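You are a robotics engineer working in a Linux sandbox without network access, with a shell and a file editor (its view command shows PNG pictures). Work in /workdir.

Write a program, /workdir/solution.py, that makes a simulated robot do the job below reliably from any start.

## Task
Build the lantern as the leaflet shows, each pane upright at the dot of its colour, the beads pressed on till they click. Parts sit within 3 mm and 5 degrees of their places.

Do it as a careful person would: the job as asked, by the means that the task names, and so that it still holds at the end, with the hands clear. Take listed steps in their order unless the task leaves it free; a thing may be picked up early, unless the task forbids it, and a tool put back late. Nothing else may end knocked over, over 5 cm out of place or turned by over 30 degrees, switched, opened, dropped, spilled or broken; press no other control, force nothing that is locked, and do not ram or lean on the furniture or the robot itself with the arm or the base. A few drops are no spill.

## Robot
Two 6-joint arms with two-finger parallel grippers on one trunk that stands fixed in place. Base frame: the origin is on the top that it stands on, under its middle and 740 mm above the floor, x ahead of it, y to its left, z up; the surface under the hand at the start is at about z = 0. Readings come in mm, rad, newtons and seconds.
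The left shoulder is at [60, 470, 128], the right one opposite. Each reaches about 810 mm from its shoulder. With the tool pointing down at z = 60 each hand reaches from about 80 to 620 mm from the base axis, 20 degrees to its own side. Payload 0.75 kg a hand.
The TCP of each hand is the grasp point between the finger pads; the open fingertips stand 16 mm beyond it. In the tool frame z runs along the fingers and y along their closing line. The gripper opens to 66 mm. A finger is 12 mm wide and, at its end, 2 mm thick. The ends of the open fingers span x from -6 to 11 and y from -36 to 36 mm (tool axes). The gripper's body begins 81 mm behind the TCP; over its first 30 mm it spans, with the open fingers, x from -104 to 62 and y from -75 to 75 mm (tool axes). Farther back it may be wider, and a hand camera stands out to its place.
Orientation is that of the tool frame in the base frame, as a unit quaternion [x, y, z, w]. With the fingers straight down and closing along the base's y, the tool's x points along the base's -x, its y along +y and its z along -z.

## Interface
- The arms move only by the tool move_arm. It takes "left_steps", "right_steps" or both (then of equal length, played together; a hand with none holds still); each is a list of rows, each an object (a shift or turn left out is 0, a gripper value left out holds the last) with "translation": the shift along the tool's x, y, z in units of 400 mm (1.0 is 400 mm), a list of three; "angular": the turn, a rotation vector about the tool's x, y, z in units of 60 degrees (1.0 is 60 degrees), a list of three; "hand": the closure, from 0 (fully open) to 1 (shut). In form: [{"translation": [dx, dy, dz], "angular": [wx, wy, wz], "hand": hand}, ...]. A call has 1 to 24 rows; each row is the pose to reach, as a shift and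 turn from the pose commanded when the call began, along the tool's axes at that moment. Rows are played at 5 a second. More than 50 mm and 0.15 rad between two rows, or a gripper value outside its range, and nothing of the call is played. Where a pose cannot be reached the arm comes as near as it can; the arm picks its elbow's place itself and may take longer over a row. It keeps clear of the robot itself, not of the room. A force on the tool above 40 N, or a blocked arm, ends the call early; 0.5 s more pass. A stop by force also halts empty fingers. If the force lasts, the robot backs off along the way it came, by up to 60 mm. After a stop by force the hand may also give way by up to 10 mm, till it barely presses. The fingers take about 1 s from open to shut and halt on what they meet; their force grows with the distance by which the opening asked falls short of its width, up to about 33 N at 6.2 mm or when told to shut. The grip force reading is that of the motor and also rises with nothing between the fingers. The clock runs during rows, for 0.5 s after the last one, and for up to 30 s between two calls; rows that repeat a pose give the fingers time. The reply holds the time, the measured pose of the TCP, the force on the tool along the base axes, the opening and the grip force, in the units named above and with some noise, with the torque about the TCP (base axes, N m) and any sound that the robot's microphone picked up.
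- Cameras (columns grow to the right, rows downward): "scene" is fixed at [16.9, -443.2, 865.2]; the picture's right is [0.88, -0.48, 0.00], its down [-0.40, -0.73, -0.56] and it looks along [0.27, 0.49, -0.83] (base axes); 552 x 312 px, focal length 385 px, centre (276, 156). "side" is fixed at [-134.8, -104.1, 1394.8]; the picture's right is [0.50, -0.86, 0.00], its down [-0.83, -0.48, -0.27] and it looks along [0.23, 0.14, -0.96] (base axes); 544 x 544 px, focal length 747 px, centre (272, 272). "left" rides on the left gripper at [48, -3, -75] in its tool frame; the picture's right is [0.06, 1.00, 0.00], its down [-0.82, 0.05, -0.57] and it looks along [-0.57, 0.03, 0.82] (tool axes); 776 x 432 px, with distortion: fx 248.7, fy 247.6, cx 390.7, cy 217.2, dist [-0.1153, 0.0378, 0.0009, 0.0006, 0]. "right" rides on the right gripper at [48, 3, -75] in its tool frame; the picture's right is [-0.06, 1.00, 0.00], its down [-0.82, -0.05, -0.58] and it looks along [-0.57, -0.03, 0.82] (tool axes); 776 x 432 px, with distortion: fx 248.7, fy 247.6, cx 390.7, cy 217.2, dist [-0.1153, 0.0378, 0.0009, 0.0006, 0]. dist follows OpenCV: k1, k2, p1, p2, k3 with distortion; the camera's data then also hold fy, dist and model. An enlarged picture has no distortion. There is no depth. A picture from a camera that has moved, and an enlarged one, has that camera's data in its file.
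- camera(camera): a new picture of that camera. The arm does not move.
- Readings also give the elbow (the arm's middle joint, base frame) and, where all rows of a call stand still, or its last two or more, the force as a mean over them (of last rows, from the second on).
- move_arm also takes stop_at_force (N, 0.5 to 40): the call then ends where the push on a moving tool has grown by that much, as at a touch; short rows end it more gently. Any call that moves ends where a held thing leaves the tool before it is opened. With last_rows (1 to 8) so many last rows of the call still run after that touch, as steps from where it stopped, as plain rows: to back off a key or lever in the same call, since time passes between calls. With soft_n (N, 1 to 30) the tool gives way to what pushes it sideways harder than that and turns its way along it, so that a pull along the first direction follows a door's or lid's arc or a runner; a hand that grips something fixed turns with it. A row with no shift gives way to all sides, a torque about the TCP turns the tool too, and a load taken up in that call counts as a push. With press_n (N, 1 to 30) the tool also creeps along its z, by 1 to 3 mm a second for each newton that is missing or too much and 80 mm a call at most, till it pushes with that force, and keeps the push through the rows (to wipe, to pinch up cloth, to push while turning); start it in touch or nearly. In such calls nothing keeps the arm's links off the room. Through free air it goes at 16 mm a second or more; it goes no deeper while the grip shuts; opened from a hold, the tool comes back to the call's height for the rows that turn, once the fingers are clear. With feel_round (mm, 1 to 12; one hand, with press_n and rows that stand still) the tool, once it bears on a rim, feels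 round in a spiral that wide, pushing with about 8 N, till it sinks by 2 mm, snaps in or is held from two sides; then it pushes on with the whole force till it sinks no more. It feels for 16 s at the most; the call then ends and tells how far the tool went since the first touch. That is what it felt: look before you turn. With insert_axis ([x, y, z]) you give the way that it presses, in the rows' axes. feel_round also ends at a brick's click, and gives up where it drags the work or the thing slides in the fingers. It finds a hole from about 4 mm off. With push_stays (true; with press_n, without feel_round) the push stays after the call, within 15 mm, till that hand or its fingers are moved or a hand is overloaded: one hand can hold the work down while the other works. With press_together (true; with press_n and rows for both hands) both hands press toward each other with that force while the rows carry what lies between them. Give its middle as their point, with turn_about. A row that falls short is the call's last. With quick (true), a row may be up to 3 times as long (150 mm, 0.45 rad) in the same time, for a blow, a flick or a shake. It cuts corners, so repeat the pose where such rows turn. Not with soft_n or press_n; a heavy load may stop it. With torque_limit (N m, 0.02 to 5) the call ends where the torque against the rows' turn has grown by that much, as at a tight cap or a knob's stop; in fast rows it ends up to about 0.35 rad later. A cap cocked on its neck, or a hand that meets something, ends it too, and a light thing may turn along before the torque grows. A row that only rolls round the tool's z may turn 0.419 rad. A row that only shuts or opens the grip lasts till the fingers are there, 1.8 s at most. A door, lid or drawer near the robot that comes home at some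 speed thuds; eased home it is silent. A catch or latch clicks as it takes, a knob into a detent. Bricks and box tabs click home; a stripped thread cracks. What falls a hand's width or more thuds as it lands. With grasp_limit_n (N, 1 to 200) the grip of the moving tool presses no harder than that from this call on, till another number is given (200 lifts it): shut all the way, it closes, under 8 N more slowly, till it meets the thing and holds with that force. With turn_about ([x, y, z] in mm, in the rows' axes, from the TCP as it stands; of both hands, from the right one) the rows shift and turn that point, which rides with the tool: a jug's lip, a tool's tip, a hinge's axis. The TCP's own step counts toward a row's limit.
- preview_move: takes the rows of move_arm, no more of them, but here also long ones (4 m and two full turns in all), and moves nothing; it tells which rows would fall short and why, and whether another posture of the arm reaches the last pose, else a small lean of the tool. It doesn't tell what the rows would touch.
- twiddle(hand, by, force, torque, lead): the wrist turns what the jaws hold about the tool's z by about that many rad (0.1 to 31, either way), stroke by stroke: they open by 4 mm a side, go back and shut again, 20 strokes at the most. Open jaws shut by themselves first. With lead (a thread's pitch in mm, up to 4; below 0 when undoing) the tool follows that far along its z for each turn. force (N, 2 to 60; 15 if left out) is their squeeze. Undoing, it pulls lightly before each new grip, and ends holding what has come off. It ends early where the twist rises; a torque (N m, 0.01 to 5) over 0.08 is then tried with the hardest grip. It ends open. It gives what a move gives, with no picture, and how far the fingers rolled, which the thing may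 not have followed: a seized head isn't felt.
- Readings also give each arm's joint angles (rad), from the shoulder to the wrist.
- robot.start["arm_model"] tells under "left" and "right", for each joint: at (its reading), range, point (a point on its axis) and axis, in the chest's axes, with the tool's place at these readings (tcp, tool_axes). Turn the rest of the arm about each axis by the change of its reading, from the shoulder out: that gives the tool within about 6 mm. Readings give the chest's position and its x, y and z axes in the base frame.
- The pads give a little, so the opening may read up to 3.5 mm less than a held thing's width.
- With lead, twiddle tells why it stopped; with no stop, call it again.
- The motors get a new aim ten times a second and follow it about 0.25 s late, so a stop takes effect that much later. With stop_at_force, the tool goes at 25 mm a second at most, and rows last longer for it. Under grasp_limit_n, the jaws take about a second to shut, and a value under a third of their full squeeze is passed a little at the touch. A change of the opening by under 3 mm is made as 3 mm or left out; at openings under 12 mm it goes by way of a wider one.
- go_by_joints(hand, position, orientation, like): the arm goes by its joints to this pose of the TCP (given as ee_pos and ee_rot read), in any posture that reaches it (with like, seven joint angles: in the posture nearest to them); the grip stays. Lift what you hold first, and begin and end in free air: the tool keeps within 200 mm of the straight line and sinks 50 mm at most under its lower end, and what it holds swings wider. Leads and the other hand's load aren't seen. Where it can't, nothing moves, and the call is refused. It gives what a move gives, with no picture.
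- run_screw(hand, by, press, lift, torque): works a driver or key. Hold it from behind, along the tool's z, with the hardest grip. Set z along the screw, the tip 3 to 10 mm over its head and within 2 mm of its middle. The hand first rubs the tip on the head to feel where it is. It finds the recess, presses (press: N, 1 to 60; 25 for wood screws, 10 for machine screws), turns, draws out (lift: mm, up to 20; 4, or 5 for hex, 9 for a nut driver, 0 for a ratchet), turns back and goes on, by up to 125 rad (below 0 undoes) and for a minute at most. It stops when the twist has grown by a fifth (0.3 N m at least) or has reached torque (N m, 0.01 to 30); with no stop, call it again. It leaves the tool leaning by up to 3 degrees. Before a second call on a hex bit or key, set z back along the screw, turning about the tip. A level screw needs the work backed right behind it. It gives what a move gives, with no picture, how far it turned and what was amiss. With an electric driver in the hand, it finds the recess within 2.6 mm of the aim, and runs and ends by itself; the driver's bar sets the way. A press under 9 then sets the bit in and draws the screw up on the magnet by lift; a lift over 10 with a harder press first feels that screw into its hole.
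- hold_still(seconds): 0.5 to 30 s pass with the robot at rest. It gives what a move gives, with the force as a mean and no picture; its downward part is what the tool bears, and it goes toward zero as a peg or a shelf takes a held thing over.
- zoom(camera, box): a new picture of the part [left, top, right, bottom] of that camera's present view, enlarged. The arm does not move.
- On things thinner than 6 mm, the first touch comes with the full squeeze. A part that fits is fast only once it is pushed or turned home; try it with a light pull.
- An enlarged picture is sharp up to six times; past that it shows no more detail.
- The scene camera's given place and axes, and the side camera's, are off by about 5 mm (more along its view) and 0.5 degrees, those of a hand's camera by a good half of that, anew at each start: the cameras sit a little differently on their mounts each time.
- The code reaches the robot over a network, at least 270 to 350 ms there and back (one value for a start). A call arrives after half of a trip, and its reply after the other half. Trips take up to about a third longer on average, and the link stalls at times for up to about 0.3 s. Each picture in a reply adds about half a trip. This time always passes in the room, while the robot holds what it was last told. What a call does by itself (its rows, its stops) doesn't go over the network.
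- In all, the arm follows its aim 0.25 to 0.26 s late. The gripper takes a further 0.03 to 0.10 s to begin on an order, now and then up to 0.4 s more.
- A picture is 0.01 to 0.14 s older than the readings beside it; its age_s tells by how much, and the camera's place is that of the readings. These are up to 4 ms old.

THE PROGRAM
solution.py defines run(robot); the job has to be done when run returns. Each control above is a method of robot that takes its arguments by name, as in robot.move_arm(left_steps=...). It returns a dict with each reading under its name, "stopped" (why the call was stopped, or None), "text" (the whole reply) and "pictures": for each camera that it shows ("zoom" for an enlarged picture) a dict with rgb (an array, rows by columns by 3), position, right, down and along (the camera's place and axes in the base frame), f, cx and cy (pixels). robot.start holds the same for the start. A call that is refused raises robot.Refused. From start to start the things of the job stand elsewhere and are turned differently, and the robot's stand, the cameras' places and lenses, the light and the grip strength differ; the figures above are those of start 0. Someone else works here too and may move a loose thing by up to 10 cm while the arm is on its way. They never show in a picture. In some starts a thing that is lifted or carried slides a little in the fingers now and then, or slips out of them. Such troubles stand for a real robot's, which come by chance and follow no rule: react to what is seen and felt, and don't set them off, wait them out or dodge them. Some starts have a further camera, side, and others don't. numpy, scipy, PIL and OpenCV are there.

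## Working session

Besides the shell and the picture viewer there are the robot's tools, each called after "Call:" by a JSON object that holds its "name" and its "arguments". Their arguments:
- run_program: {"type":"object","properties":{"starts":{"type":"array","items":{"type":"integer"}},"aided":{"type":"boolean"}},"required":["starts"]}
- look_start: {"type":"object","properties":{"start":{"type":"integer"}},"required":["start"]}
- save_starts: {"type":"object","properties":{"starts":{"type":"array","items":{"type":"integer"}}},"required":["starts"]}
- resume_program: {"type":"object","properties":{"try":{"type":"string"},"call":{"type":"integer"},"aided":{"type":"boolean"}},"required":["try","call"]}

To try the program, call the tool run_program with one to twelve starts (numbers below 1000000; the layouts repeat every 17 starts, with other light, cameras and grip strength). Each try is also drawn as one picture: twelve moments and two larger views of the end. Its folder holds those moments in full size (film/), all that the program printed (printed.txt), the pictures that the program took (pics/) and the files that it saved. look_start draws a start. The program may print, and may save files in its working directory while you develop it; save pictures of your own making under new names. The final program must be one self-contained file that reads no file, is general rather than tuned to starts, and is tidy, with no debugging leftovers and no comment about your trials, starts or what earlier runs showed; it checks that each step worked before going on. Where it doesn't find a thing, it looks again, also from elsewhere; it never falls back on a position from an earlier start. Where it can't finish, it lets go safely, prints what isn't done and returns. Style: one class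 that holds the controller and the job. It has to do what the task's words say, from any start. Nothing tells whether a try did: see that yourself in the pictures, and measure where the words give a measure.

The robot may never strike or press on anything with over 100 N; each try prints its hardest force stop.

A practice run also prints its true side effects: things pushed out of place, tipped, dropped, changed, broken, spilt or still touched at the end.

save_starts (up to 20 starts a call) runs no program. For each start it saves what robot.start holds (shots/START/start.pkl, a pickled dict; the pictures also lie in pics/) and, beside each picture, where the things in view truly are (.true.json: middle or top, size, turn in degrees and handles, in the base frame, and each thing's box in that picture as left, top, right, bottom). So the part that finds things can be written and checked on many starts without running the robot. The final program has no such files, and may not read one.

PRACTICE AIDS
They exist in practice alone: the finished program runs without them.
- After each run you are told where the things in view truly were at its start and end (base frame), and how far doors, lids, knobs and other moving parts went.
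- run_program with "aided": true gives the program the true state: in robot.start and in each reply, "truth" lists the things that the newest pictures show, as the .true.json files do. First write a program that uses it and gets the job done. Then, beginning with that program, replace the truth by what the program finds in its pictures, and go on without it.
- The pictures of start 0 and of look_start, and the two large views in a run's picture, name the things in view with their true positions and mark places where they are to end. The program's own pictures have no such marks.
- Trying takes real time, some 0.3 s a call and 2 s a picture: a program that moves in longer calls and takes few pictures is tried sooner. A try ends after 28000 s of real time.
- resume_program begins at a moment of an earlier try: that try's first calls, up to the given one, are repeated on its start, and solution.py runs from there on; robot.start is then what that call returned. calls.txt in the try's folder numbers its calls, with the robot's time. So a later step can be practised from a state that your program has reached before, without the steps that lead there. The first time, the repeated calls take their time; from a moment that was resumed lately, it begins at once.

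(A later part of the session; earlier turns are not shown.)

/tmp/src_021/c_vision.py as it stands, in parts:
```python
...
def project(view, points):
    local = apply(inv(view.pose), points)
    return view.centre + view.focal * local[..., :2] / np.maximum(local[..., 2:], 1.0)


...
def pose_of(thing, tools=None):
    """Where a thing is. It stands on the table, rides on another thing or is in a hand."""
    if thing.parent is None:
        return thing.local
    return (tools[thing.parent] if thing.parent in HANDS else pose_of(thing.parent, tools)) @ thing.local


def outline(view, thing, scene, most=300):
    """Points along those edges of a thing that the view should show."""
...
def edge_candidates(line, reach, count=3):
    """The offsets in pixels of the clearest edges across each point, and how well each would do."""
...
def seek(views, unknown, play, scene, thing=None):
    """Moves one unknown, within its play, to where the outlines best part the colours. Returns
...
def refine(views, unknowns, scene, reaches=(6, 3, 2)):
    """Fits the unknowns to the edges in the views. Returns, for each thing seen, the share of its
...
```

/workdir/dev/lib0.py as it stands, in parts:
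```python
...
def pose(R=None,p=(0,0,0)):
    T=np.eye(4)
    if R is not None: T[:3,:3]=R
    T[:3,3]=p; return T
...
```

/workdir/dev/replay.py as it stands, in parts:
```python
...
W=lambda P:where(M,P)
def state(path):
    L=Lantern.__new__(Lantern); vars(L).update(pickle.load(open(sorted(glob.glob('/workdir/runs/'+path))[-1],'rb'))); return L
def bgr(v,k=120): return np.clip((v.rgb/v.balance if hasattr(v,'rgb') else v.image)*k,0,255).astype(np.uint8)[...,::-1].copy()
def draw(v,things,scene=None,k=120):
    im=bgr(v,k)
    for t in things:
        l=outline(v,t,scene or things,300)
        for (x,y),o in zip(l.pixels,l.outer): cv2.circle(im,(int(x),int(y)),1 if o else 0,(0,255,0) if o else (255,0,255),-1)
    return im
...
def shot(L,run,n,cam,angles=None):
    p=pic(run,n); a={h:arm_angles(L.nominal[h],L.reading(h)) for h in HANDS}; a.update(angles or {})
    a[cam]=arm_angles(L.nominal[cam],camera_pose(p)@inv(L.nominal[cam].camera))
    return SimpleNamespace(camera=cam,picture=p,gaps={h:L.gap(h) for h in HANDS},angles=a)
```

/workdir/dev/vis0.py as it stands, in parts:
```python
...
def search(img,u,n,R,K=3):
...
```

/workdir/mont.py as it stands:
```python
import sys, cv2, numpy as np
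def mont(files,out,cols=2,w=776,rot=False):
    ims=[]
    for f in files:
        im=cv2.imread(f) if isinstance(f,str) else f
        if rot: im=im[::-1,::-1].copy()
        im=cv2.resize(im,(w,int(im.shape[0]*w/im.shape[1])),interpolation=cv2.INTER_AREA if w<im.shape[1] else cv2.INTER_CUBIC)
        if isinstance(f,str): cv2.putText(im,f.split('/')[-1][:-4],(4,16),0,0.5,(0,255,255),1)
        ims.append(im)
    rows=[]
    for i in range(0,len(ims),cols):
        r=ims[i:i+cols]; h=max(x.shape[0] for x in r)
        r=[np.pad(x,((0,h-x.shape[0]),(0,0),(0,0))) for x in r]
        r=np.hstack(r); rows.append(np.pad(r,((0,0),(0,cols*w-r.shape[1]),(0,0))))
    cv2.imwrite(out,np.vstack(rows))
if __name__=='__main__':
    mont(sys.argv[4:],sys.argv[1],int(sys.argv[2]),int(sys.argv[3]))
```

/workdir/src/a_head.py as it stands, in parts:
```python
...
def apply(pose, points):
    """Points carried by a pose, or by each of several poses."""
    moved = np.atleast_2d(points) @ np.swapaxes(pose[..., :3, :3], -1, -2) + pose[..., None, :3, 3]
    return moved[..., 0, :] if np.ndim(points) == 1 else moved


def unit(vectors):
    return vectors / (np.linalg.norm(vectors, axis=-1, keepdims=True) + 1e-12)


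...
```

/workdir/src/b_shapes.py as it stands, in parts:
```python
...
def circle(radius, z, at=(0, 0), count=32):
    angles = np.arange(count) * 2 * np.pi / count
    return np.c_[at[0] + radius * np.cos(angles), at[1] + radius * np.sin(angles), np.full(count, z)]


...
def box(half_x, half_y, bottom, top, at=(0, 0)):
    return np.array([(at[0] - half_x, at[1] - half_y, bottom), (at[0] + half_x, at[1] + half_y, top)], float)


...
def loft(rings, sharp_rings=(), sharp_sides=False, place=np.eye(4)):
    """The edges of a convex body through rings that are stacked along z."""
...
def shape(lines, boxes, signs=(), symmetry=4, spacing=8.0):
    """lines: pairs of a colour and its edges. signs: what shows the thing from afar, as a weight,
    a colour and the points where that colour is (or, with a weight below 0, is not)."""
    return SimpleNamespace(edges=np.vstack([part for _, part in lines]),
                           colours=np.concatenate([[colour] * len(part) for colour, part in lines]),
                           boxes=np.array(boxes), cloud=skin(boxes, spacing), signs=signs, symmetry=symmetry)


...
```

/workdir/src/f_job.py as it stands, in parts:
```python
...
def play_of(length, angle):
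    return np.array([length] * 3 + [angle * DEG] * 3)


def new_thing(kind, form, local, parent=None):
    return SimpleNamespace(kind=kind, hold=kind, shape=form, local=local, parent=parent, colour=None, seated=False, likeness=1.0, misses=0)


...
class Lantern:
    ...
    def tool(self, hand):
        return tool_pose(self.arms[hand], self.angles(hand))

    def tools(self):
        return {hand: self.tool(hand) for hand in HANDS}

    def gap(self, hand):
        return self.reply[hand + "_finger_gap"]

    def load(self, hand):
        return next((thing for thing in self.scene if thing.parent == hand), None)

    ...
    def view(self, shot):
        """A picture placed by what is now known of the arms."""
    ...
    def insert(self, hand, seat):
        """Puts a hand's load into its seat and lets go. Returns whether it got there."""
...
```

View /workdir/m1.png

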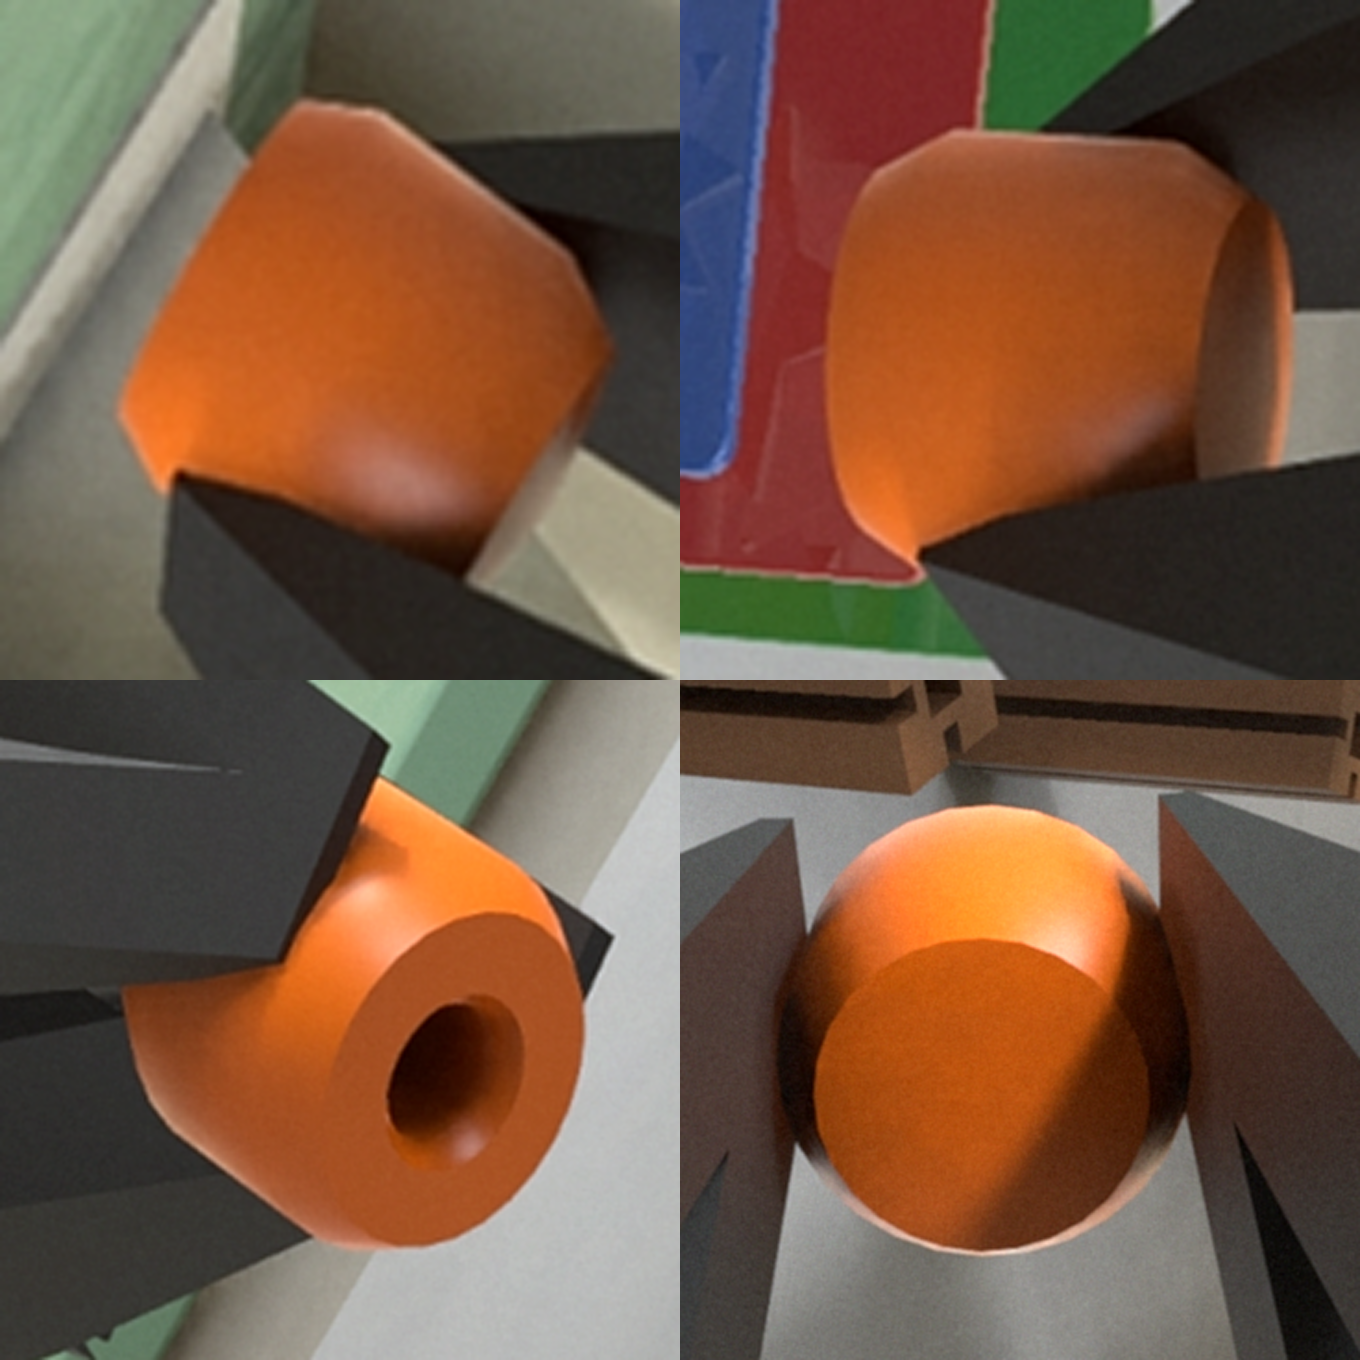

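```bash
cd /workdir; python3 - <<'E'
import pickle,sys,cv2,numpy as np
sys.path[:0]=['/workdir/src','/workdir/dev']
from replay import *
views,thing=pickle.load(open('runs/030_start9/views.pkl','rb'))
def form(p):
    r0,z1,z2,r3,R,H=p
    return shape([("orange", loft([circle(r, z,count=48) for r, z in ((r0, 0), (R, z1), (R, z2), (r3, H))], (0,3)))],[box(9,9,0,18)],symmetry=24)
ims=[]
for v in views:
    t=new_thing('bead',form((7.3,3,14,7,9,18)),thing.local.copy(),thing.parent)
    seek([v],t,play_of(2,3),[t]); r=refine([v],[(t,play_of(1,3))],[t],(10,6,4,3)); P=pose_of(t,v.tools)
    mid=apply(P,(0,0,9)); z=unit(mid-v.pose[:3,3]); d=np.linalg.norm(mid-v.pose[:3,3]); x=unit(np.cross(z,P[:3,2])); y=np.cross(z,x)
    K=np.array([[v.focal,0,v.centre[0]-.5],[0,v.focal,v.centre[1]-.5],[0,0,1]]); K2=np.array([[25*d,0,325],[0,25*d,325],[0,0,1]])
    Hm=K2@np.array([x,y,z])@v.pose[:3,:3]@inv(K); im=cv2.warpPerspective(bgr(v,150),Hm,(650,650),flags=cv2.INTER_CUBIC)
    l=outline(v,t,[t],300); q=cv2.perspectiveTransform((l.pixels-.5)[None],Hm)[0]
    for a in q[::2]: cv2.circle(im,(int(a[0]),int(a[1])),1,(0,255,0),-1)
    ims.append(im); print(r,W(t.local@inv(thing.local)),d)
cv2.imwrite('m1.png',np.vstack([np.hstack(ims[:2]),np.hstack(ims[2:4])]))
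E
```

```text
{140407057169328: (np.float64(0.8461538461538461), 65)} (3.5 -1.0 -1.5|-1.6 -1.2 2.3) 352.66240169280286
{140407057340144: (np.float64(0.9069767441860465), 43)} (7.4 -3.8 2.4|-0.2 2.0 -4.0) 266.5582853140585
{140407062545744: (np.float64(0.7318840579710145), 138)} (1.1 -3.2 -2.9|-2.8 0.5 2.0) 194.44090510993078
{140407057347680: (np.float64(0.1935483870967742), 93)} (-0.4 -1.5 0.2|0.3 -0.5 -3.0) 99.2068588976361
```

View /workdir/m1.png

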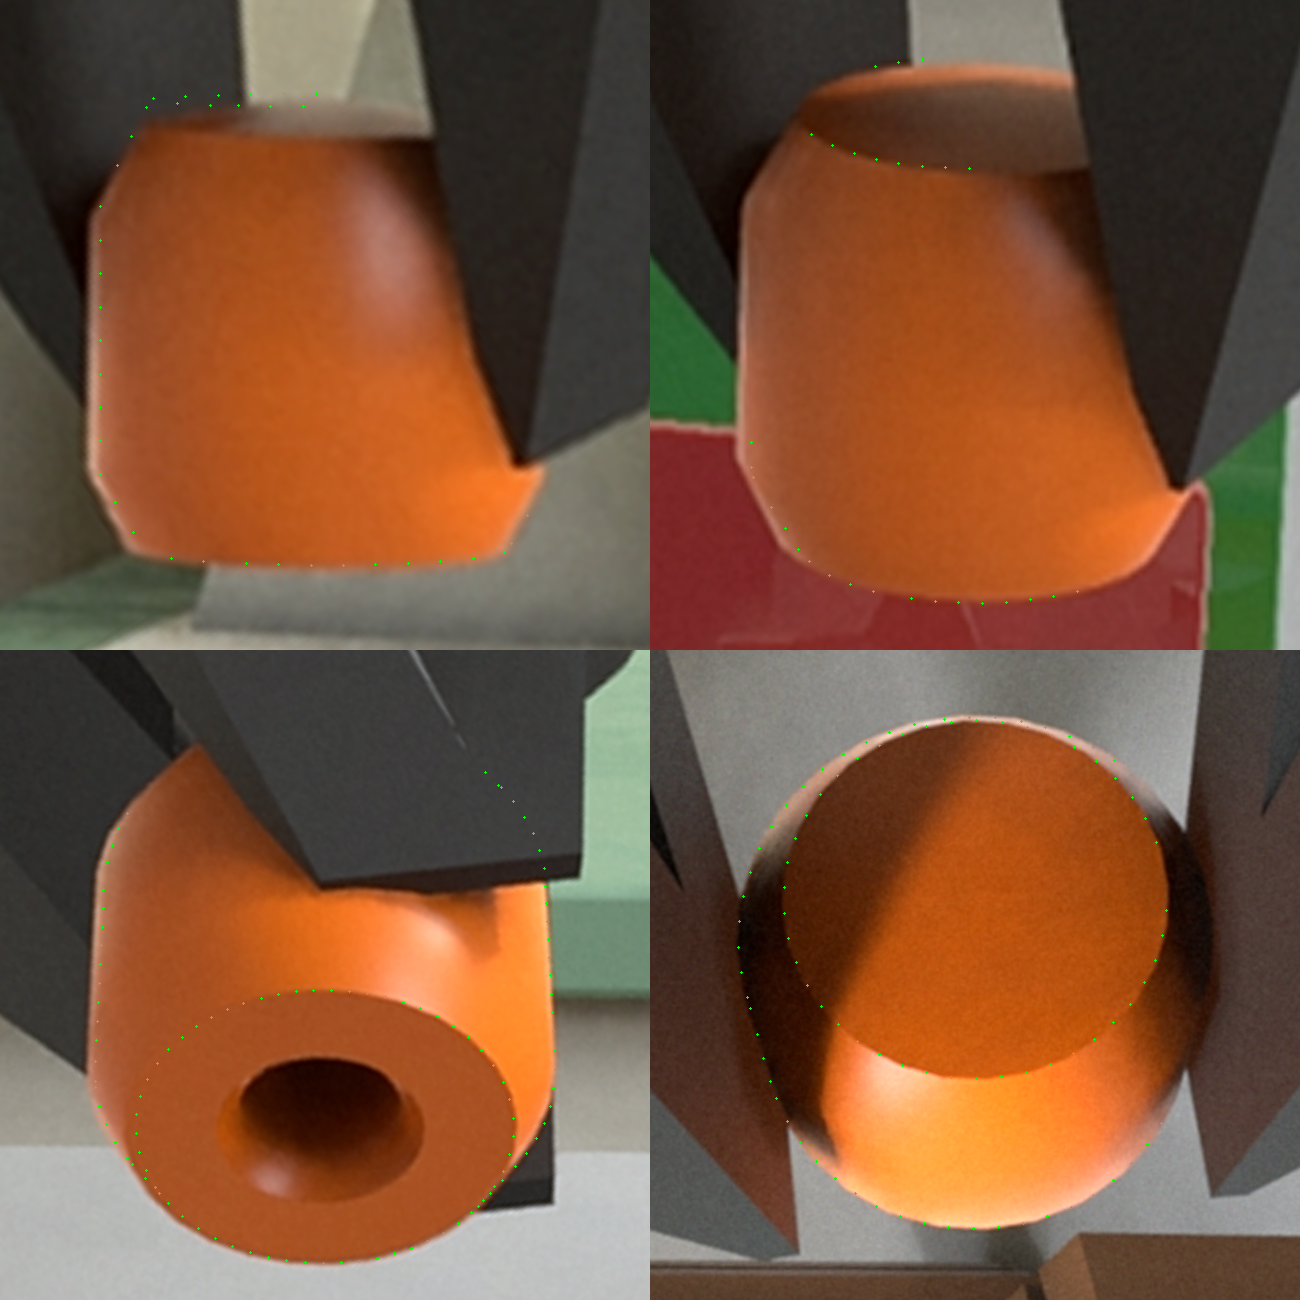

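```bash
cd /workdir; cat > /tmp/t2.py <<'E'
import pickle,sys,cv2,numpy as np
sys.path[:0]=['/workdir/src','/workdir/dev']
from replay import *
import c_vision as V
views,thing=pickle.load(open('runs/030_start9/views.pkl','rb'))
def form(p):
    r0,z1,z2,r3,H=p
    return shape([("orange", loft([circle(r, z,count=48) for r, z in ((r0, 0), (9, z1), (9, z2), (r3, H))], (0,3)))],[box(9,9,0,17)],symmetry=24)
p=np.array([7.4,3.1,13.5,6.9,17.]); ts=[]
for v in views:
    t=new_thing('bead',form(p),thing.local.copy(),thing.parent); seek([v],t,play_of(2,3),[t]); refine([v],[(t,play_of(1,3))],[t],(10,6,4,3)); ts.append(t)
    # true occluders only: drop the finger boxes, mask by darkness instead
    v.robot=[]
from scipy.optimize import minimize
def grad(v):
    g=cv2.GaussianBlur(np.float32(v.rgb)/v.balance,(0,0),1.0); return cv2.Sobel(g,cv2.CV_32F,1,0)/8,cv2.Sobel(g,cv2.CV_32F,0,1)/8
def score(p):
    tot=0
    for v,t in zip(views,ts):
        u=new_thing('bead',form(p),t.local.copy(),t.parent); refine([v],[(u,play_of(2,3))],[u],(3,2,2))
        l=outline(v,u,[u],400); o,m=edge_candidates(l,3); tot+=np.mean((m*np.exp(-.5*(o/.9)**2)).max(1))
    return tot/len(views)
for it in range(2):
    for i in range(5):
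        ds=np.array([-.5,-.25,0,.25,.5]); sc=[score(p+d*np.eye(5)[i]) for d in ds]; p[i]+=ds[np.argmax(sc)]; print(i,np.round(sc,3),p)
E
python3 /tmp/t2.py; grep -o 'cap bead[^;]*' truth_all.txt | head -2; python3 -c "
import json,glob
f=glob.glob('/workdir/shots/0/pics/*.true.json')[0]; print([ (t.get('name'),t.get('size'),t.get('middle')) for t in json.load(open(f))] if isinstance(json.load(open(f)),list) else open(f).read()[:1500])"
```

```text
0 [0.49 0.51 0.53 0.53 0.51] [ 7.65  3.1  13.5   6.9  17.  ]
1 [0.52 0.53 0.53 0.53 0.53] [ 7.65  3.1  13.5   6.9  17.  ]
2 [0.54 0.53 0.53 0.54 0.54] [ 7.65  3.1  14.    6.9  17.  ]
3 [0.47 0.52 0.54 0.57 0.5 ] [ 7.65  3.1  14.    7.15 17.  ]
4 [0.54 0.55 0.57 0.57 0.57] [ 7.65  3.1  14.    7.15 17.  ]
0 [0.55 0.57 0.57 0.54 0.51] [ 7.65  3.1  14.    7.15 17.  ]
1 [0.56 0.57 0.57 0.57 0.57] [ 7.65  3.1  14.    7.15 17.  ]
2 [0.57 0.57 0.57 0.56 0.55] [ 7.65  3.1  14.    7.15 17.  ]
3 [0.52 0.54 0.57 0.5  0.47] [ 7.65  3.1  14.    7.15 17.  ]
4 [0.54 0.55 0.57 0.57 0.57] [ 7.65  3.1  14.    7.15 17.  ]
cap bead [86.0, -159.0, 9.0] [18.0, 18.0, 18.0] -105.0 0 {}
cap bead [124.0, -33.0, 9.0] [18.0, 18.0, 18.0] -102.0 0 {}
{"time_s": 0.0, "things": [{"name": "lantern base", "centre": [320.0, 52.0, 62.0], "size": [124.0, 124.0, 124.0], "yaw": 156.0, "tilt": 0, "foot_top_z": [0.0, 124.0], "box": [281, 180, 369, 275]}, {"name": "battery tea light", "centre": [261.0, 355.0, 18.0], "size": [38.0, 38.0, 36.0], "yaw": 102.0, "tilt": 0, "foot_top_z": [0.0, 36.0], "box": [167, 173, 187, 194]}, {"name": "grooved post", "centre": [165.0, 96.0, 45.0], "size": [24.0, 24.0, 90.0], "yaw": -75.0, "tilt": 0, "foot_top_z": [0.0, 90.0], "box": [256, 269, 273, 296]}, {"name": "grooved post", "centre": [85.0, 229.0, 45.0], "size": [24.0, 24.0, 90.0],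 "yaw": 174.0, "tilt": 0, "foot_top_z": [0.0, 90.0], "box": [169, 269, 193, 298]}, {"name": "grooved post", "centre": [268.0, 280.0, 45.0], "size": [24.0, 24.0, 90.0], "yaw": 59.0, "tilt": 0, "foot_top_z": [0.0, 90.0], "box": [199, 175, 220, 208]}, {"name": "grooved post", "centre": [344.0, 208.0, 45.0], "size": [24.0, 24.0, 90.0], "yaw": -125.0, "tilt": 0, "foot_top_z": [0.0, 90.0], "box": [253, 161, 270, 194]}, {"name": "lantern pane", "centre": [238.0, -161.0, 51.0], "size": [69.0, 3.0, 89.0], "yaw": -5.0, "tilt": 2, "foot_top_z": [6.0, 95.0], "box": [392, 296, 420, 337]}, {"name": "lantern pane", "centre": [228.0, -263.0, 51.0], "size": [69.0, 3.0, 89.0], "yaw": -5.0, "tilt": 2, "foot_top_z": [6.0, 95.0], "box": [438, 330, 471, 368]}, {"name": "lantern pane", "centre": [242.0, -114.0, 51.0], "size": [69.0, 3.0, 89.0], "yaw": -5.0, "tilt": 2, "foot_top_z": [6.0, 95.0
```

```bash
cd /workdir; cat > dev/lb <<'E'
#!/bin/bash
# log of one phase, terse: lb RUN FROM_PATTERN [drop pattern]
/workdir/dev/lg $1 . 400 | awk "/$2/{f=1} f" | grep -v -E "${3:-poise|CHECK}" | sed -E 's/ (ro|pa|po|li|ba)[0-9]+\/[0-9]+//g; s/ \[[-0-9., ]*\]$//; s/NOTE move_arm None//' | cut -c1-${4:-120}
E
chmod +x dev/lb; dev/lb 026_start16 fit_roof 'poise|CHECK|measure|locate|close_on' | head -90; echo; dev/lb 026_start5 fit_roof 'poise|CHECK|measure|locate|close_on' | tail -22
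```

```text
619 choose bead left at (218.6 -110.9 0|0 0 0) tilt 10
641 insert False
652 sink 0.5 0 (0.3 -1.4 5.6|-0.5 -0.4 0.4) F -2 4 18
653 sink 0.5 0 (1.2 -2.4 4.0|-0.6 -0.3 0.4) F -1 0 9
657 insert False
666 choose bead left at (225.3 -57.8 0|0 0 0) tilt 10
691 insert False
702 insert False
708 choose bead left at (200.9 -62.3 0|0 0 -30.3) tilt 10
731 sink 0.5 0 (1.1 -1.9 2.1|-0.4 -0.4 0) F -2 -2 7
735 sink -5.5 0 (1.8 -1.9 1.4|-0.7 -0.5 -0.1) F -2 4 19
736 sink -0.7 5 (1.8 -1.9 1.4|-0.7 -0.5 -0.1) F -3 2 11
737 sink -0.7 10 (1.8 -1.6 1.4|-0.5 -0.5 0.2) F -1 2 14
738 sink -0.7 15 (1.5 -1.2 1.2|-0.4 -0.3 0.3) F -1 0 14
739 sink -0.9 20 (1.3 -0.9 1.0|-0.2 -0.3 0.1) F -2 -3 16
747 sink -3.6 0 (0.8 -1.5 -1.4|-0.1 -0.3 -0.1) F 2 0 3
748 sink -6.5 0 (0.8 -2.2 -4.5|-0.2 -0.4 -0.1) F 0 -3 3
751 insert True
751 choose bead left at (317.6 -31.4 0|0 0 0) tilt 10
777 sink 0.5 0 (0.2 -0.3 1.1|-0.1 0 0.3) F -1 -1 5
781 sink -5.5 0 (1.2 -0.9 -0.2|-0.5 -0.4 0.1) F 1 3 18
782 sink -2.3 5 (1.2 -0.9 -0.2|-0.5 -0.4 0.1) F -1 4 12
783 sink -2.3 10 (1.2 -0.6 -0.3|-0.4 -0.4 0.1) F 0 2 14
784  ['heard: snap']
784 sink -2.4 15 (0.8 -0.7 -1.3|-0.3 -0.3 0.1) F 0 -1 15
788 insert True
788 choose bead left at (321.3 58.7 0|0 0 14.7) tilt 20
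813 sink 0.5 0 (-0.1 -0.5 0.9|-0.1 0.1 -0.1) F -3 0 5
817  ['heard: snap']
817 sink -5.5 0 (0.2 -1.7 -0.4|-0.6 -0.1 0.2) F 0 3 13
821 insert True
821 choose bead left at (218.8 40.0 0|0 0 0) tilt 10
846 sink 0.5 0 (0 -2.2 2.2|-0.6 -0.1 -0.2) F 1 -2 5
850 insert False
861 sink 0.5 0 (0.3 -1.4 8.3|-0.5 -0.1 0.2) F 0 3 18
870 sink 0.5 0 (-0.6 -1.2 8.0|-0.8 0.1 -0.1) F -3 5 15
871 sink 0.5 0 (-0.5 -0.7 7.9|-0.7 0.1 -0.1) F -2 3 16
881 sink 0.5 0 (0.9 -1.7 2.1|-0.3 -0.1 0.3) F 3 -2 4
885 sink -5.5 0 (0.5 -2.9 1.0|-1.0 -0.4 0) F -2 -2 14
886 sink -1.1 5 (0.4 -2.4 1.1|-0.9 -0.3 0) F -1 1 8
887 sink -1.0 10 (0.4 -2.2 1.0|-0.5 -0.2 -0.1) F 0 -1 9
888 sink -1.0 15 (0.4 -2.2 1.0|-0.5 -0.2 -0.1) F 1 -6 15
889 sink -1.0 20 (0 -2.5 1.0|-0.4 -0.1 -0.1) F 2 -6 14
898 sink -3.9 0 (-0.4 -2.3 -2.2|-0.6 0.1 0) F 0 -1 3
899 sink -6.5 0 (-0.3 -3.0 -4.2|-0.7 0 -0.3) F 1 -5 5
902 insert True

740 sink -1.9 25 (-1.8 -0.4 0.1|-0.2 0.1 -0.2) F -1 2 23
741 sink -1.9 30 (-1.7 -0.4 0.1|-0.2 0 -0.2) F -2 3 26
742  ['heard: snap']
744 insert True
744 choose bead left at (155.5 -136.0 0|0 0 0) tilt 10
770 sink 0.5 0 (0.2 -1.8 2.6|-0.7 -0.3 0) F 0 -4 6
774  ['heard: snap']
774 sink -5.5 0 (-0.7 -1.3 -0.1|-0.7 0.1 0) F 1 -6 12
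778 insert True
778 choose bead right at (142.1 -74.1 0|0 0 0) tilt 20
807 sink 0.5 0 (-2.9 0.2 8.4|0.2 1.1 0.3) F 1 6 13
812 insert False
831 sink 0.5 0 (-1.9 0.1 3.0|0.1 0.8 0) F 0 4 6
835 sink -5.5 0 (-1.6 0 2.8|0.4 0.7 0.3) F 0 0 13
836 sink 0.8 5 (-1.6 0 2.8|0.3 0.7 0.2) F -2 -8 6
837 sink 0.8 10 (-1.6 0 2.8|0.2 0.4 0.2) F -2 -6 11
838 sink 0.8 15 (-1.5 0 2.7|0.2 0.4 0.2) F 0 4 17
839 sink 0.7 20 (-1.7 -0.1 1.1|-0.1 0.2 0.1) F -2 -4 17
846 sink -4.7 0 (-0.2 1.3 -2.3|0.2 0.1 -0.1) F 0 2 5
847 sink -6.5 0 (-1.7 2.2 -3.8|0.5 0.1 0) F 1 5 4
848 sink -5.8 5 (-4.6 1.9 -5.7|0 0.2 0.6) F -3 -5 3
851 insert True
```

```bash
cd /workdir; dev/lb 026_start16 ' 708|^708' 'poise|CHECK' | head -24; cat > /tmp/t3.py <<'E'
import sys; sys.path.insert(0,'/workdir/dev')
from replay import *
ims=[]
for run,n,h in (('026_start16',751,'left'),('026_start16',902,'left'),('026_start5',851,'right'),('026_start5',744,'left')):
    L=state(run+f'/ck_{n:04d}*'); v=L.view(shot(L,run,n,OTHER[h])); im=draw(v,[t for t in L.scene if t.seated]+[L.base],L.scene)
    for p in project(v,apply(L.tool(h),np.array([(-6,0,16.),(6,0,16),(0,0,0)]))): cv2.circle(im,(int(p[0]),int(p[1])),3,(0,0,255),-1)
    print(L.gap(h)); ims.append(im)
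cv2.imwrite('m1.png',np.vstack([np.hstack(ims[:2]),np.hstack(ims[2:4])]))
E
python3 /tmp/t3.py
```

```text
708 choose bead left at (200.9 -62.3 0|0 0 -30.3) tilt 10
713 locate bead True gain 0.53 be94/70 (201.5 -64.5 0|0 0 -30.3)
716 close_on gap 16.6 force 33.1 (0.2 0 19.3|-171.2 46.6 -14.4)
725 measure True part (2.2 1.3 1.7|0 -0.6 0.1) base (0.4 -0.2 0|0 0 0.1) be50/135
728 measure True part (0 0 -0.3|0 0 0) base (0 0.2 0|0 0 -0.1) be42/116
731 sink 0.5 0 (1.1 -1.9 2.1|-0.4 -0.4 0) F -2 -2 7
734 measure True part (0 0 -0.1|0 0 0) base (0.1 0.3 0|0 0 0.3) be37/111
735 sink -5.5 0 (1.8 -1.9 1.4|-0.7 -0.5 -0.1) F -2 4 19
736 sink -0.7 5 (1.8 -1.9 1.4|-0.7 -0.5 -0.1) F -3 2 11
737 sink -0.7 10 (1.8 -1.6 1.4|-0.5 -0.5 0.2) F -1 2 14
738 sink -0.7 15 (1.5 -1.2 1.2|-0.4 -0.3 0.3) F -1 0 14
739 sink -0.9 20 (1.3 -0.9 1.0|-0.2 -0.3 0.1) F -2 -3 16
747 sink -3.6 0 (0.8 -1.5 -1.4|-0.1 -0.3 -0.1) F 2 0 3
748 sink -6.5 0 (0.8 -2.2 -4.5|-0.2 -0.4 -0.1) F 0 -3 3
751 locate bead True gain 0.79 be80/42 (42.3 44.0 119.3|-0.9 0.9 -30.1)
751 insert True
751 choose bead left at (317.6 -31.4 0|0 0 0) tilt 10
756 locate bead True gain 0.55 be94/70 (318.0 -33.4 0|0 0 0)
759 close_on gap 16.6 force 32.7 (-1.6 0 20.4|-162.1 67.8 -14.5)
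769 measure True part (1.5 1.0 3.3|0.2 -0.9 -0.1) base (1.8 2.8 0|0 0 3.1) be74/79 be58/134
772 measure True part (-0.2 -0.1 -0.2|0 0 0) base (0.2 -0.1 0|0 0 0) be41/112
777 sink 0.5 0 (0.2 -0.3 1.1|-0.1 0 0.3) F -1 -1 5
780 measure True part (-0.1 0 -0.1|0 0 0) base (0 0 0|0 0 0) be36/104
781 sink -5.5 0 (1.2 -0.9 -0.2|-0.5 -0.4 0.1) F 1 3 18
0.0
0.0
0.0
0.0
```

View /workdir/m1.png

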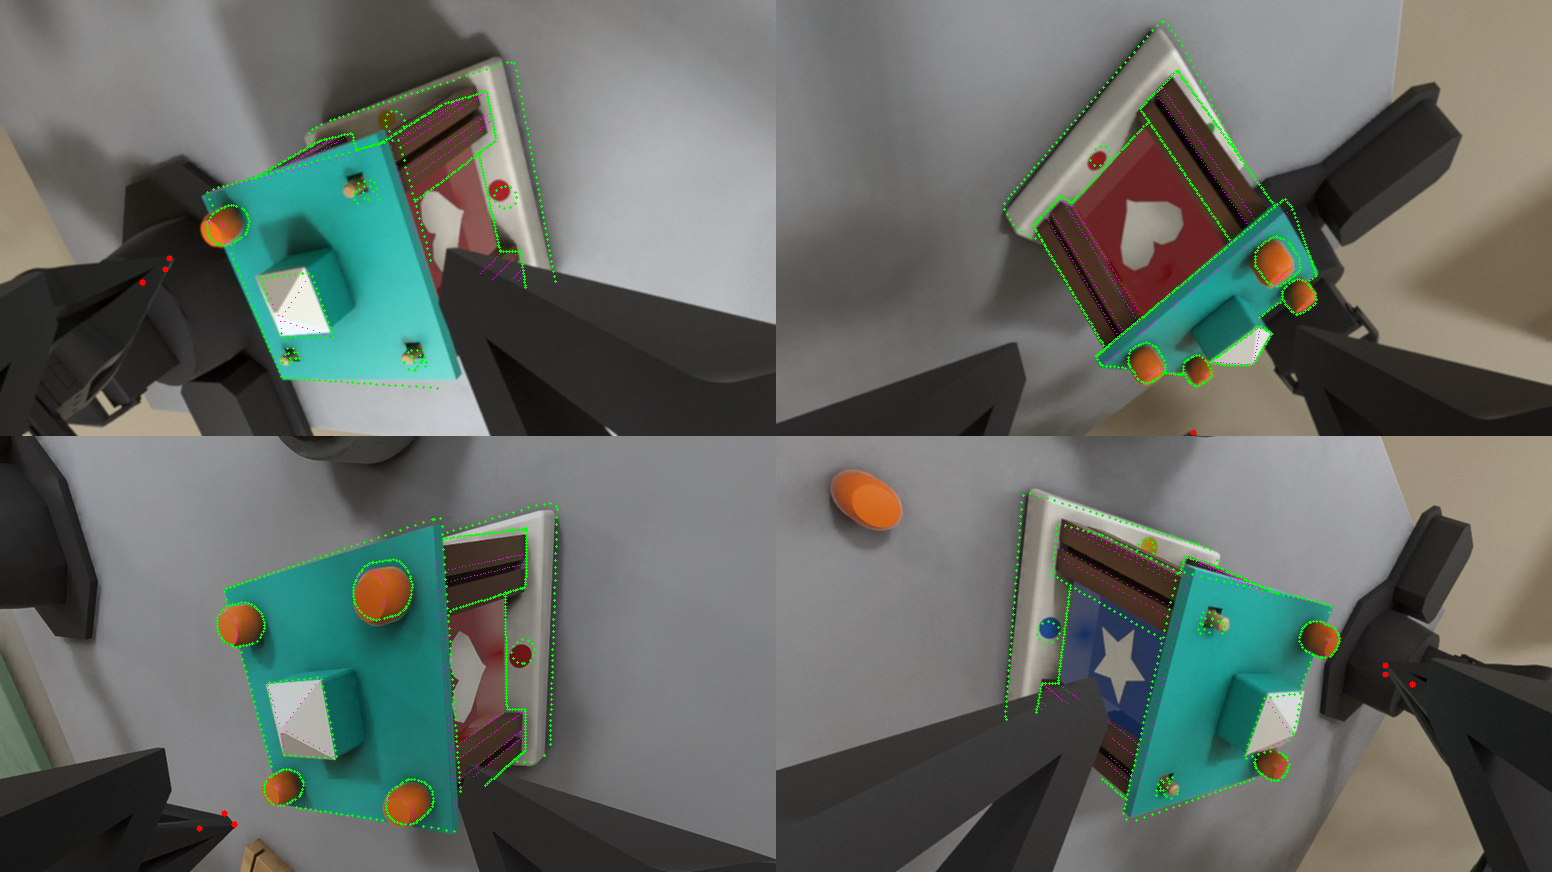

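```bash
cd /workdir; python3 - <<'E'
import re,glob,numpy as np
seqs=[]
for f in glob.glob('runs/026*/log.txt'):
    cur=[]
    for l in open(f):
        m=re.search(r'poise (\S+) \((\S+) (\S+) (\S+)\|',l)
        if m: cur.append([float(x) for x in m.groups()])
        elif cur: seqs.append(np.array(cur)); cur=[]
print(len(seqs),np.bincount([len(s) for s in seqs]))
for k in range(6): 
    v=[s[k,0] for s in seqs if len(s)>k]; print(k,len(v),np.round(np.percentile(v,[25,50,75,95]),2))
print('final',np.percentile([s[-1,0] for s in seqs],[50,75,90,99]))
E
dev/lg 026_start4 . 150 | grep -v CHECK | head -24; dev/lg 026_start13 . 150 | grep -v -E 'CHECK|find |poise' | sed -n 3,22p; dev/lg 026_start7 'locate roof' ; dev/lg 026_start16 'locate block';  dev/lg 026_start2 . | grep -B4 -m1 'missed the pane'; dev/lg 026_start1 . | grep -B4 -m1 'missed the bead'
```

```text
173 [ 0 22 31 37 34 23 26]
0 173 [0.8 1.2 1.8 2.3]
1 151 [0.8  1.1  1.4  2.05]
2 120 [0.8 1.1 1.6 2.4]
3 83 [0.7  1.1  1.55 2.2 ]
4 49 [0.8  1.1  1.5  2.46]
5 26 [0.9  1.2  1.62 2.5 ]
final [0.6 0.8 1.  2.5]
21 find_base (102.9 272.9 0|0 0 61.0)
64 calibrate False (102.9 272.9 0|0 0 61.0) {} 0
80 find_base (82.1 270.2 0|0 0 62.7)
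123 calibrate True (98.0 267.2 0|0 0 60.2) {'green': 2, 'blue': 1, 'red': 3, 'yellow': 0} [0.15 0.32 0.36 0.51 1.39 0.48 0.39 0.15 0.13 0.38 0.45 0.25
123 find leaflet 0.33@501,-30
123 find block 0.28@359,-216
123 find_panes green:0.31 blue:0.60 red:0.41 yellow:0.55
123 find roof 0.54@359,282
123 find post 0.46@205,11 0.37@245,-99 0.47@323,-40 0.34@178,-45
123 find light 0.54@296,125
123 find bead 0.15@74,-206 0.26@235,-270 0.19@238,-197 0.28@326,-81
123 take_stock True
123 choose light left at (295.8 125.3 0|0 0 0) tilt 0
123 choose light left at (295.8 125.3 0|0 0 0) tilt 0
126 locate light True gain 0.64 li71/173 (294.8 126.9 0|0 0 0)
132 settle False left miss [0.36 -3.03 4.67] lead [10. -23. -14. 6. -3. -2.]
134 RAISE in close_on RuntimeError('the fingers missed the light')
152 follow_base (97.2 267.4 0|0 0 60.2)
152 find leaflet 0.29@507,-32
152 find block 0.21@362,-217
152 find_panes green:0.57 blue:0.37 red:0.45 yellow:0.45
152 find roof 0.36@360,282
152 find post 0.29@246,-100 0.35@204,11 0.28@182,-46 0.37@324,-40
152 find light 0.32@297,131
65 find_panes green:0.44 blue:0.53 red:0.52 yellow:0.66
65 take_stock True
65 choose light left at (334.4 389.1 0|0 0 0) tilt 50
65 choose light left at (334.4 389.1 0|0 0 0) tilt 50
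66 RAISE in route RuntimeError('the left arm finds no free way')
82 follow_base (465.3 -20.9 0|0 0 -1.4)
82 find_panes green:0.61 blue:0.60 red:0.68 yellow:0.59
82 take_stock True
82 choose light left at (334.8 390.2 0|0 0 0) tilt 50
82 choose light left at (334.8 390.2 0|0 0 0) tilt 50
83 RAISE in route RuntimeError('the left arm finds no free way')
100 follow_base (465.1 -21.2 0|0 0 -1.2)
100 find_panes green:0.44 blue:0.43 red:0.46 yellow:0.68
100 take_stock True
100 choose light left at (334.5 389.7 0|0 0 0) tilt 50
100 choose light left at (334.5 389.7 0|0 0 0) tilt 50
101 RAISE in route RuntimeError('the left arm finds no free way')
116 follow_base (465.2 -21.1 0|0 0 -1.4)
116 find_panes green:0.20 blue:0.39 red:0.34 yellow:0.74
116 take_stock True
560 locate roof False gain 0.03 ro5/224 (189.4 325.6 0|0 0 -4.7)
580 locate roof True gain 0.66 ro95/130 (144.2 248.7 1.7|0 0 -5.1)
611 locate roof True gain 0.82 ro91/180 (0 -0.8 109.8|-0.1 0.1 -89.8)
276 locate block True gain 0.54 bl34/193 pa56/139 pa19/91 pa36/146 pa69/96 (329.9 -253.1 -0.8|0 0 91.0)
353 locate block True gain 0.42 bl59/208 pa12/200 pa48/161 pa9/166 (327.1 -253.0 -0.2|0 0 92.1)
426 locate block False gain 0.55 bl17/214 pa77/187 pa71/91 (327.1 -253.0 0|0 0 92.1)
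445 locate block True gain 0.41 bl52/225 pa40/153 pa9/97 (328.6 -254.0 0.7|0 0 92.2)
512 locate block True gain 0.50 bl89/163 pa21/146 (324.1 -252.2 0.7|0 0 91.6)
478 CHECKPOINT fit_pane real 959 cpu 40
478 choose pane left at (380.5 -40.7 6.6|-0.1 -1.5 174.1) tilt 20
482 locate block True gain 0.70 bl58/221 pa82/157 (372.5 -116.4 1.4|0 0 83.9)
488 settle False left miss [0.16 0.38 4.33] lead [2. 7. 3. 3. 2. 1.]
490 RAISE in close_on RuntimeError('the fingers missed the pane')
494 insert True
494 CHECKPOINT fit_roof real 982 cpu 41
494 choose bead left at (53.4 -141.3 0|0 0 0) tilt 10
499 locate bead True gain 0.54 be80/68 (52.3 -140.4 0|0 0 0)
505 RAISE in close_on RuntimeError('the fingers missed the bead')
```

```bash
cd /workdir; dev/lg 026_start4 . 170 | grep -v -E 'CHECK|find ' | sed -n '10,60p'; python3 - <<'E'
import sys; sys.path.insert(0,'/workdir/dev')
from replay import *
for S in (0,1,2,4,5,7,13,16):
    L=state(f'026_start{S}/ck_*survey*')
    for h in HANDS: print(S,h[0],np.round(np.degrees(L.arms[h].offsets),1),W(inv(L.nominal[h].root)@L.arms[h].root),W(inv(L.nominal[h].camera)@L.arms[h].camera))
E
```

```text
132 settle False left miss [0.36 -3.03 4.67] lead [10. -23. -14. 6. -3. -2.]
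134 RAISE in close_on RuntimeError('the fingers missed the light')
152 follow_base (97.2 267.4 0|0 0 60.2)
152 find_panes green:0.57 blue:0.37 red:0.45 yellow:0.45
152 take_stock True
152 choose light left at (297.4 130.7 0|0 0 0) tilt 0
152 choose light left at (297.4 130.7 0|0 0 0) tilt 0
155 locate light True gain 0.65 li69/174 (296.4 132.3 0|0 0 0)
161 settle False left miss [0.66 -2.59 4.72] lead [6. -26. -11. 2. -8. 3.]
163 RAISE in close_on RuntimeError('the fingers missed the light')
180 follow_base (98.6 267.3 0|0 0 60.5)
180 find_panes green:0.40 blue:0.52 red:0.46 yellow:0.57
180 take_stock True
180 choose light left at (299.3 132.7 0|0 0 0) tilt 0
180 choose light left at (299.3 132.7 0|0 0 0) tilt 0
183 locate light True gain 0.63 li71/171 (296.9 135.6 0|0 0 0)
189 settle False left miss [0.25 -2.63 4.84] lead [10. -28. -8. 3. 7. 5.]
191 RAISE in close_on RuntimeError('the fingers missed the light')
207 follow_base (97.1 266.2 0|0 0 59.8)
207 find_panes green:0.42 blue:0.42 red:0.53 yellow:0.67
207 take_stock False
222 follow_base (96.8 267.1 0|0 0 59.7)
222 find_panes 
222 take_stock False
239 follow_base (98.0 267.0 0|0 0 59.9)
239 find_panes green:0.40 blue:0.53 red:0.59 yellow:0.70
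239 take_stock True
239 choose light left at (297.2 139.5 0|0 0 0) tilt 0
239 choose light left at (297.2 139.5 0|0 0 0) tilt 0
242 locate light True gain 0.67 li81/172 (296.2 141.7 0|0 0 0)
248 settle False left miss [1.17 -2.03 5.22] lead [0. -28. -12. 0. -7. -2.]
250 RAISE in close_on RuntimeError('the fingers missed the light')
266 follow_base (97.4 266.4 0|0 0 59.9)
266 find_panes green:0.39 blue:0.53 red:0.49 yellow:0.60
266 take_stock True
266 choose light left at (301.6 146.6 0|0 0 0) tilt 0
266 choose light left at (301.6 146.6 0|0 0 0) tilt 0
269 locate light True gain 0.66 li76/172 (295.3 142.3 0|0 0 0)
275 settle False left miss [1.26 -2.98 4.61] lead [6. -23. -16. 3. -3. -4.]
277 RAISE in close_on RuntimeError('the fingers missed the light')
294 follow_base (97.5 266.9 0|0 0 60.4)
294 find_panes green:0.47 blue:0.58 red:0.72 yellow:0.64
294 take_stock True
294 choose light left at (296.5 143.9 0|0 0 0) tilt 0
294 choose light left at (296.5 143.9 0|0 0 0) tilt 0
297 locate light True gain 0.66 li76/172 (295.3 146.2 0|0 0 0)
303 settle False left miss [0.74 -3.73 4.75] lead [12. -25. -13. 6. -5. 3.]
305 RAISE in close_on RuntimeError('the fingers missed the light')
322 follow_base (99.5 265.6 0|0 0 60.1)
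322 find_panes green:0.33 blue:0.46 red:0.46 yellow:0.55
322 take_stock True
0 l [ 1.6  1.1 -0.6 -3.8  2.6 -1.1] (1.8 0.7 6.6|0.6 1.2 0.5) (1.3 -0.9 4.0|-0.0 -0.1 -0.1)
0 r [ 0.2 -0.4  0.1  0.1 -0.5  0.4] (-1.8 -0.7 -1.1|0.3 -0.1 0.1) (-0.9 3.1 -2.3|-0.2 -0.1 -0.1)
1 l [-0.1  0.  -0.2  1.9  1.5 -0.8] (0.5 -1.4 3.9|0.4 0.2 -0.0) (-0.7 0.0 -1.2|-0.1 0.2 0.1)
1 r [ 0.5 -0.5  0.  -1.  -0.7  1.6] (-0.5 1.5 0.3|0.0 -0.1 0.2) (-0.1 3.1 4.8|0.3 -0.2 -0.1)
2 l [-0.1 -0.4 -0.1  0.9  1.1  1.4] (-0.5 0.3 1.0|0.0 -0.3 -0.1) (1.5 1.6 2.9|0.3 -0.2 -0.1)
2 r [-0.3  0.6 -0.2  1.5  1.3  3.8] (0.5 -0.4 1.2|-0.0 0.5 -0.1) (1.1 3.1 6.0|0.1 -0.0 0.0)
4 l [-0.2 -0.4 -1.  -2.9 -3.3 -1.5] (-0.5 2.0 5.2|0.0 -0.6 -0.1) (-1.9 -0.8 -3.9|0.0 -0.1 -0.1)
4 r [-0.1  0.4 -0.3 -0.6  0.8  2.5] (0.3 -1.9 -0.0|-0.1 -0.4 -0.0) (0.6 1.8 4.2|-0.1 -0.1 -0.0)
5 l [-0.2 -0.1 -0.2 -0.1 -2.2  3.5] (-0.7 0.6 1.6|0.1 -0.2 -0.1) (2.6 2.7 -1.8|-0.1 0.0 0.1)
5 r [-0.5 -0.5  0.2  1.3 -0.2 -1. ] (0.8 -0.8 0.7|0.2 -0.3 -0.2) (2.4 -0.9 9.8|0.0 0.2 0.1)
7 l [ 0.4 -0.2 -0.2 -2.   0.9  2.2] (0.9 -0.4 3.2|0.1 -0.0 0.2) (0.2 0.8 7.5|0.2 -0.0 0.0)
7 r [ 0.4 -0.1  0.5 -2.4  1.7 -0.9] (-0.9 0.5 -0.3|-0.3 0.2 0.1) (1.8 1.4 -2.7|-0.3 -0.2 -0.2)
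13 l [-0.2 -0.6 -0.3  1.9  0.9 -2.6] (0.5 -1.8 2.6|0.2 -0.6 -0.1) (1.9 2.2 -0.9|0.0 0.1 0.0)
13 r [ 0.5  0.   0.1 -1.3 -0.9  1.5] (-0.3 1.9 1.3|-0.1 0.4 0.2) (-0.6 1.5 1.7|-0.1 0.2 0.1)
16 l [-0.4  0.1  0.5  0.5  0.2  1.5] (-1.0 0.1 -0.1|0.0 0.6 -0.1) (-1.3 2.5 2.5|0.1 -0.4 -0.2)
16 r [-0.5  0.2  0.2  1.7  1.1 -0.3] (1.0 -0.1 -4.4|0.5 0.4 -0.2) (0.2 2.2 -9.9|-0.3 -0.2 -0.1)
```

```bash
cd /workdir; cat > /tmp/t4.py <<'E'
import sys; sys.path.insert(0,'/workdir/dev')
from replay import *
run='026_start4'; L=state(run+'/ck_0123*'); arm=L.arms['left']
light=[t for t in L.scene if t.kind=='light'][0]
v=L.view(shot(L,run,126,'left')); seek([v],light,play_of(4,0),L.scene); print(refine([v],[(light,play_of(8,0))],L.scene),W(light.local))
im=draw(v,L.scene)
for s in (-1,1):
  for p in project(v,apply(v.tools['left'],np.array([(-6,27*s,16.),(6,27*s,16)]))): cv2.circle(im,(int(p[0]),int(p[1])),3,(0,0,255),-1)
cv2.imwrite('m1.png',cv2.resize(im,None,fx=1.5,fy=1.5))
shots=pickle.load(open(f'runs/{run}/shots.pkl','rb'))
E
python3 /tmp/t4.py; sed -n 124,135p runs/026_start4/calls.txt; ls runs/026_start4/film
```

```text
{139721449762736: (np.float64(0.7034883720930233), 172)} (294.8 127.1 -0.9|0.0 0.0 0.0)
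124 291.5 s move_arm
125 296.1 s move_arm
126 296.5 s zoom
127 298.7 s move_arm
128 300.5 s move_arm
129 301.8 s move_arm
130 303.2 s move_arm
131 304.5 s move_arm
132 305.8 s move_arm
133 307.1 s move_arm
134 309.8 s move_arm
135 314.3 s move_arm
00_0s.png
01_44s.png
02_80s.png
03_107s.png
04_160s.png
05_233s.png
06_324s.png
07_475s.png
08_673s.png
09_791s.png
10_938s.png
11_1064s.png
```

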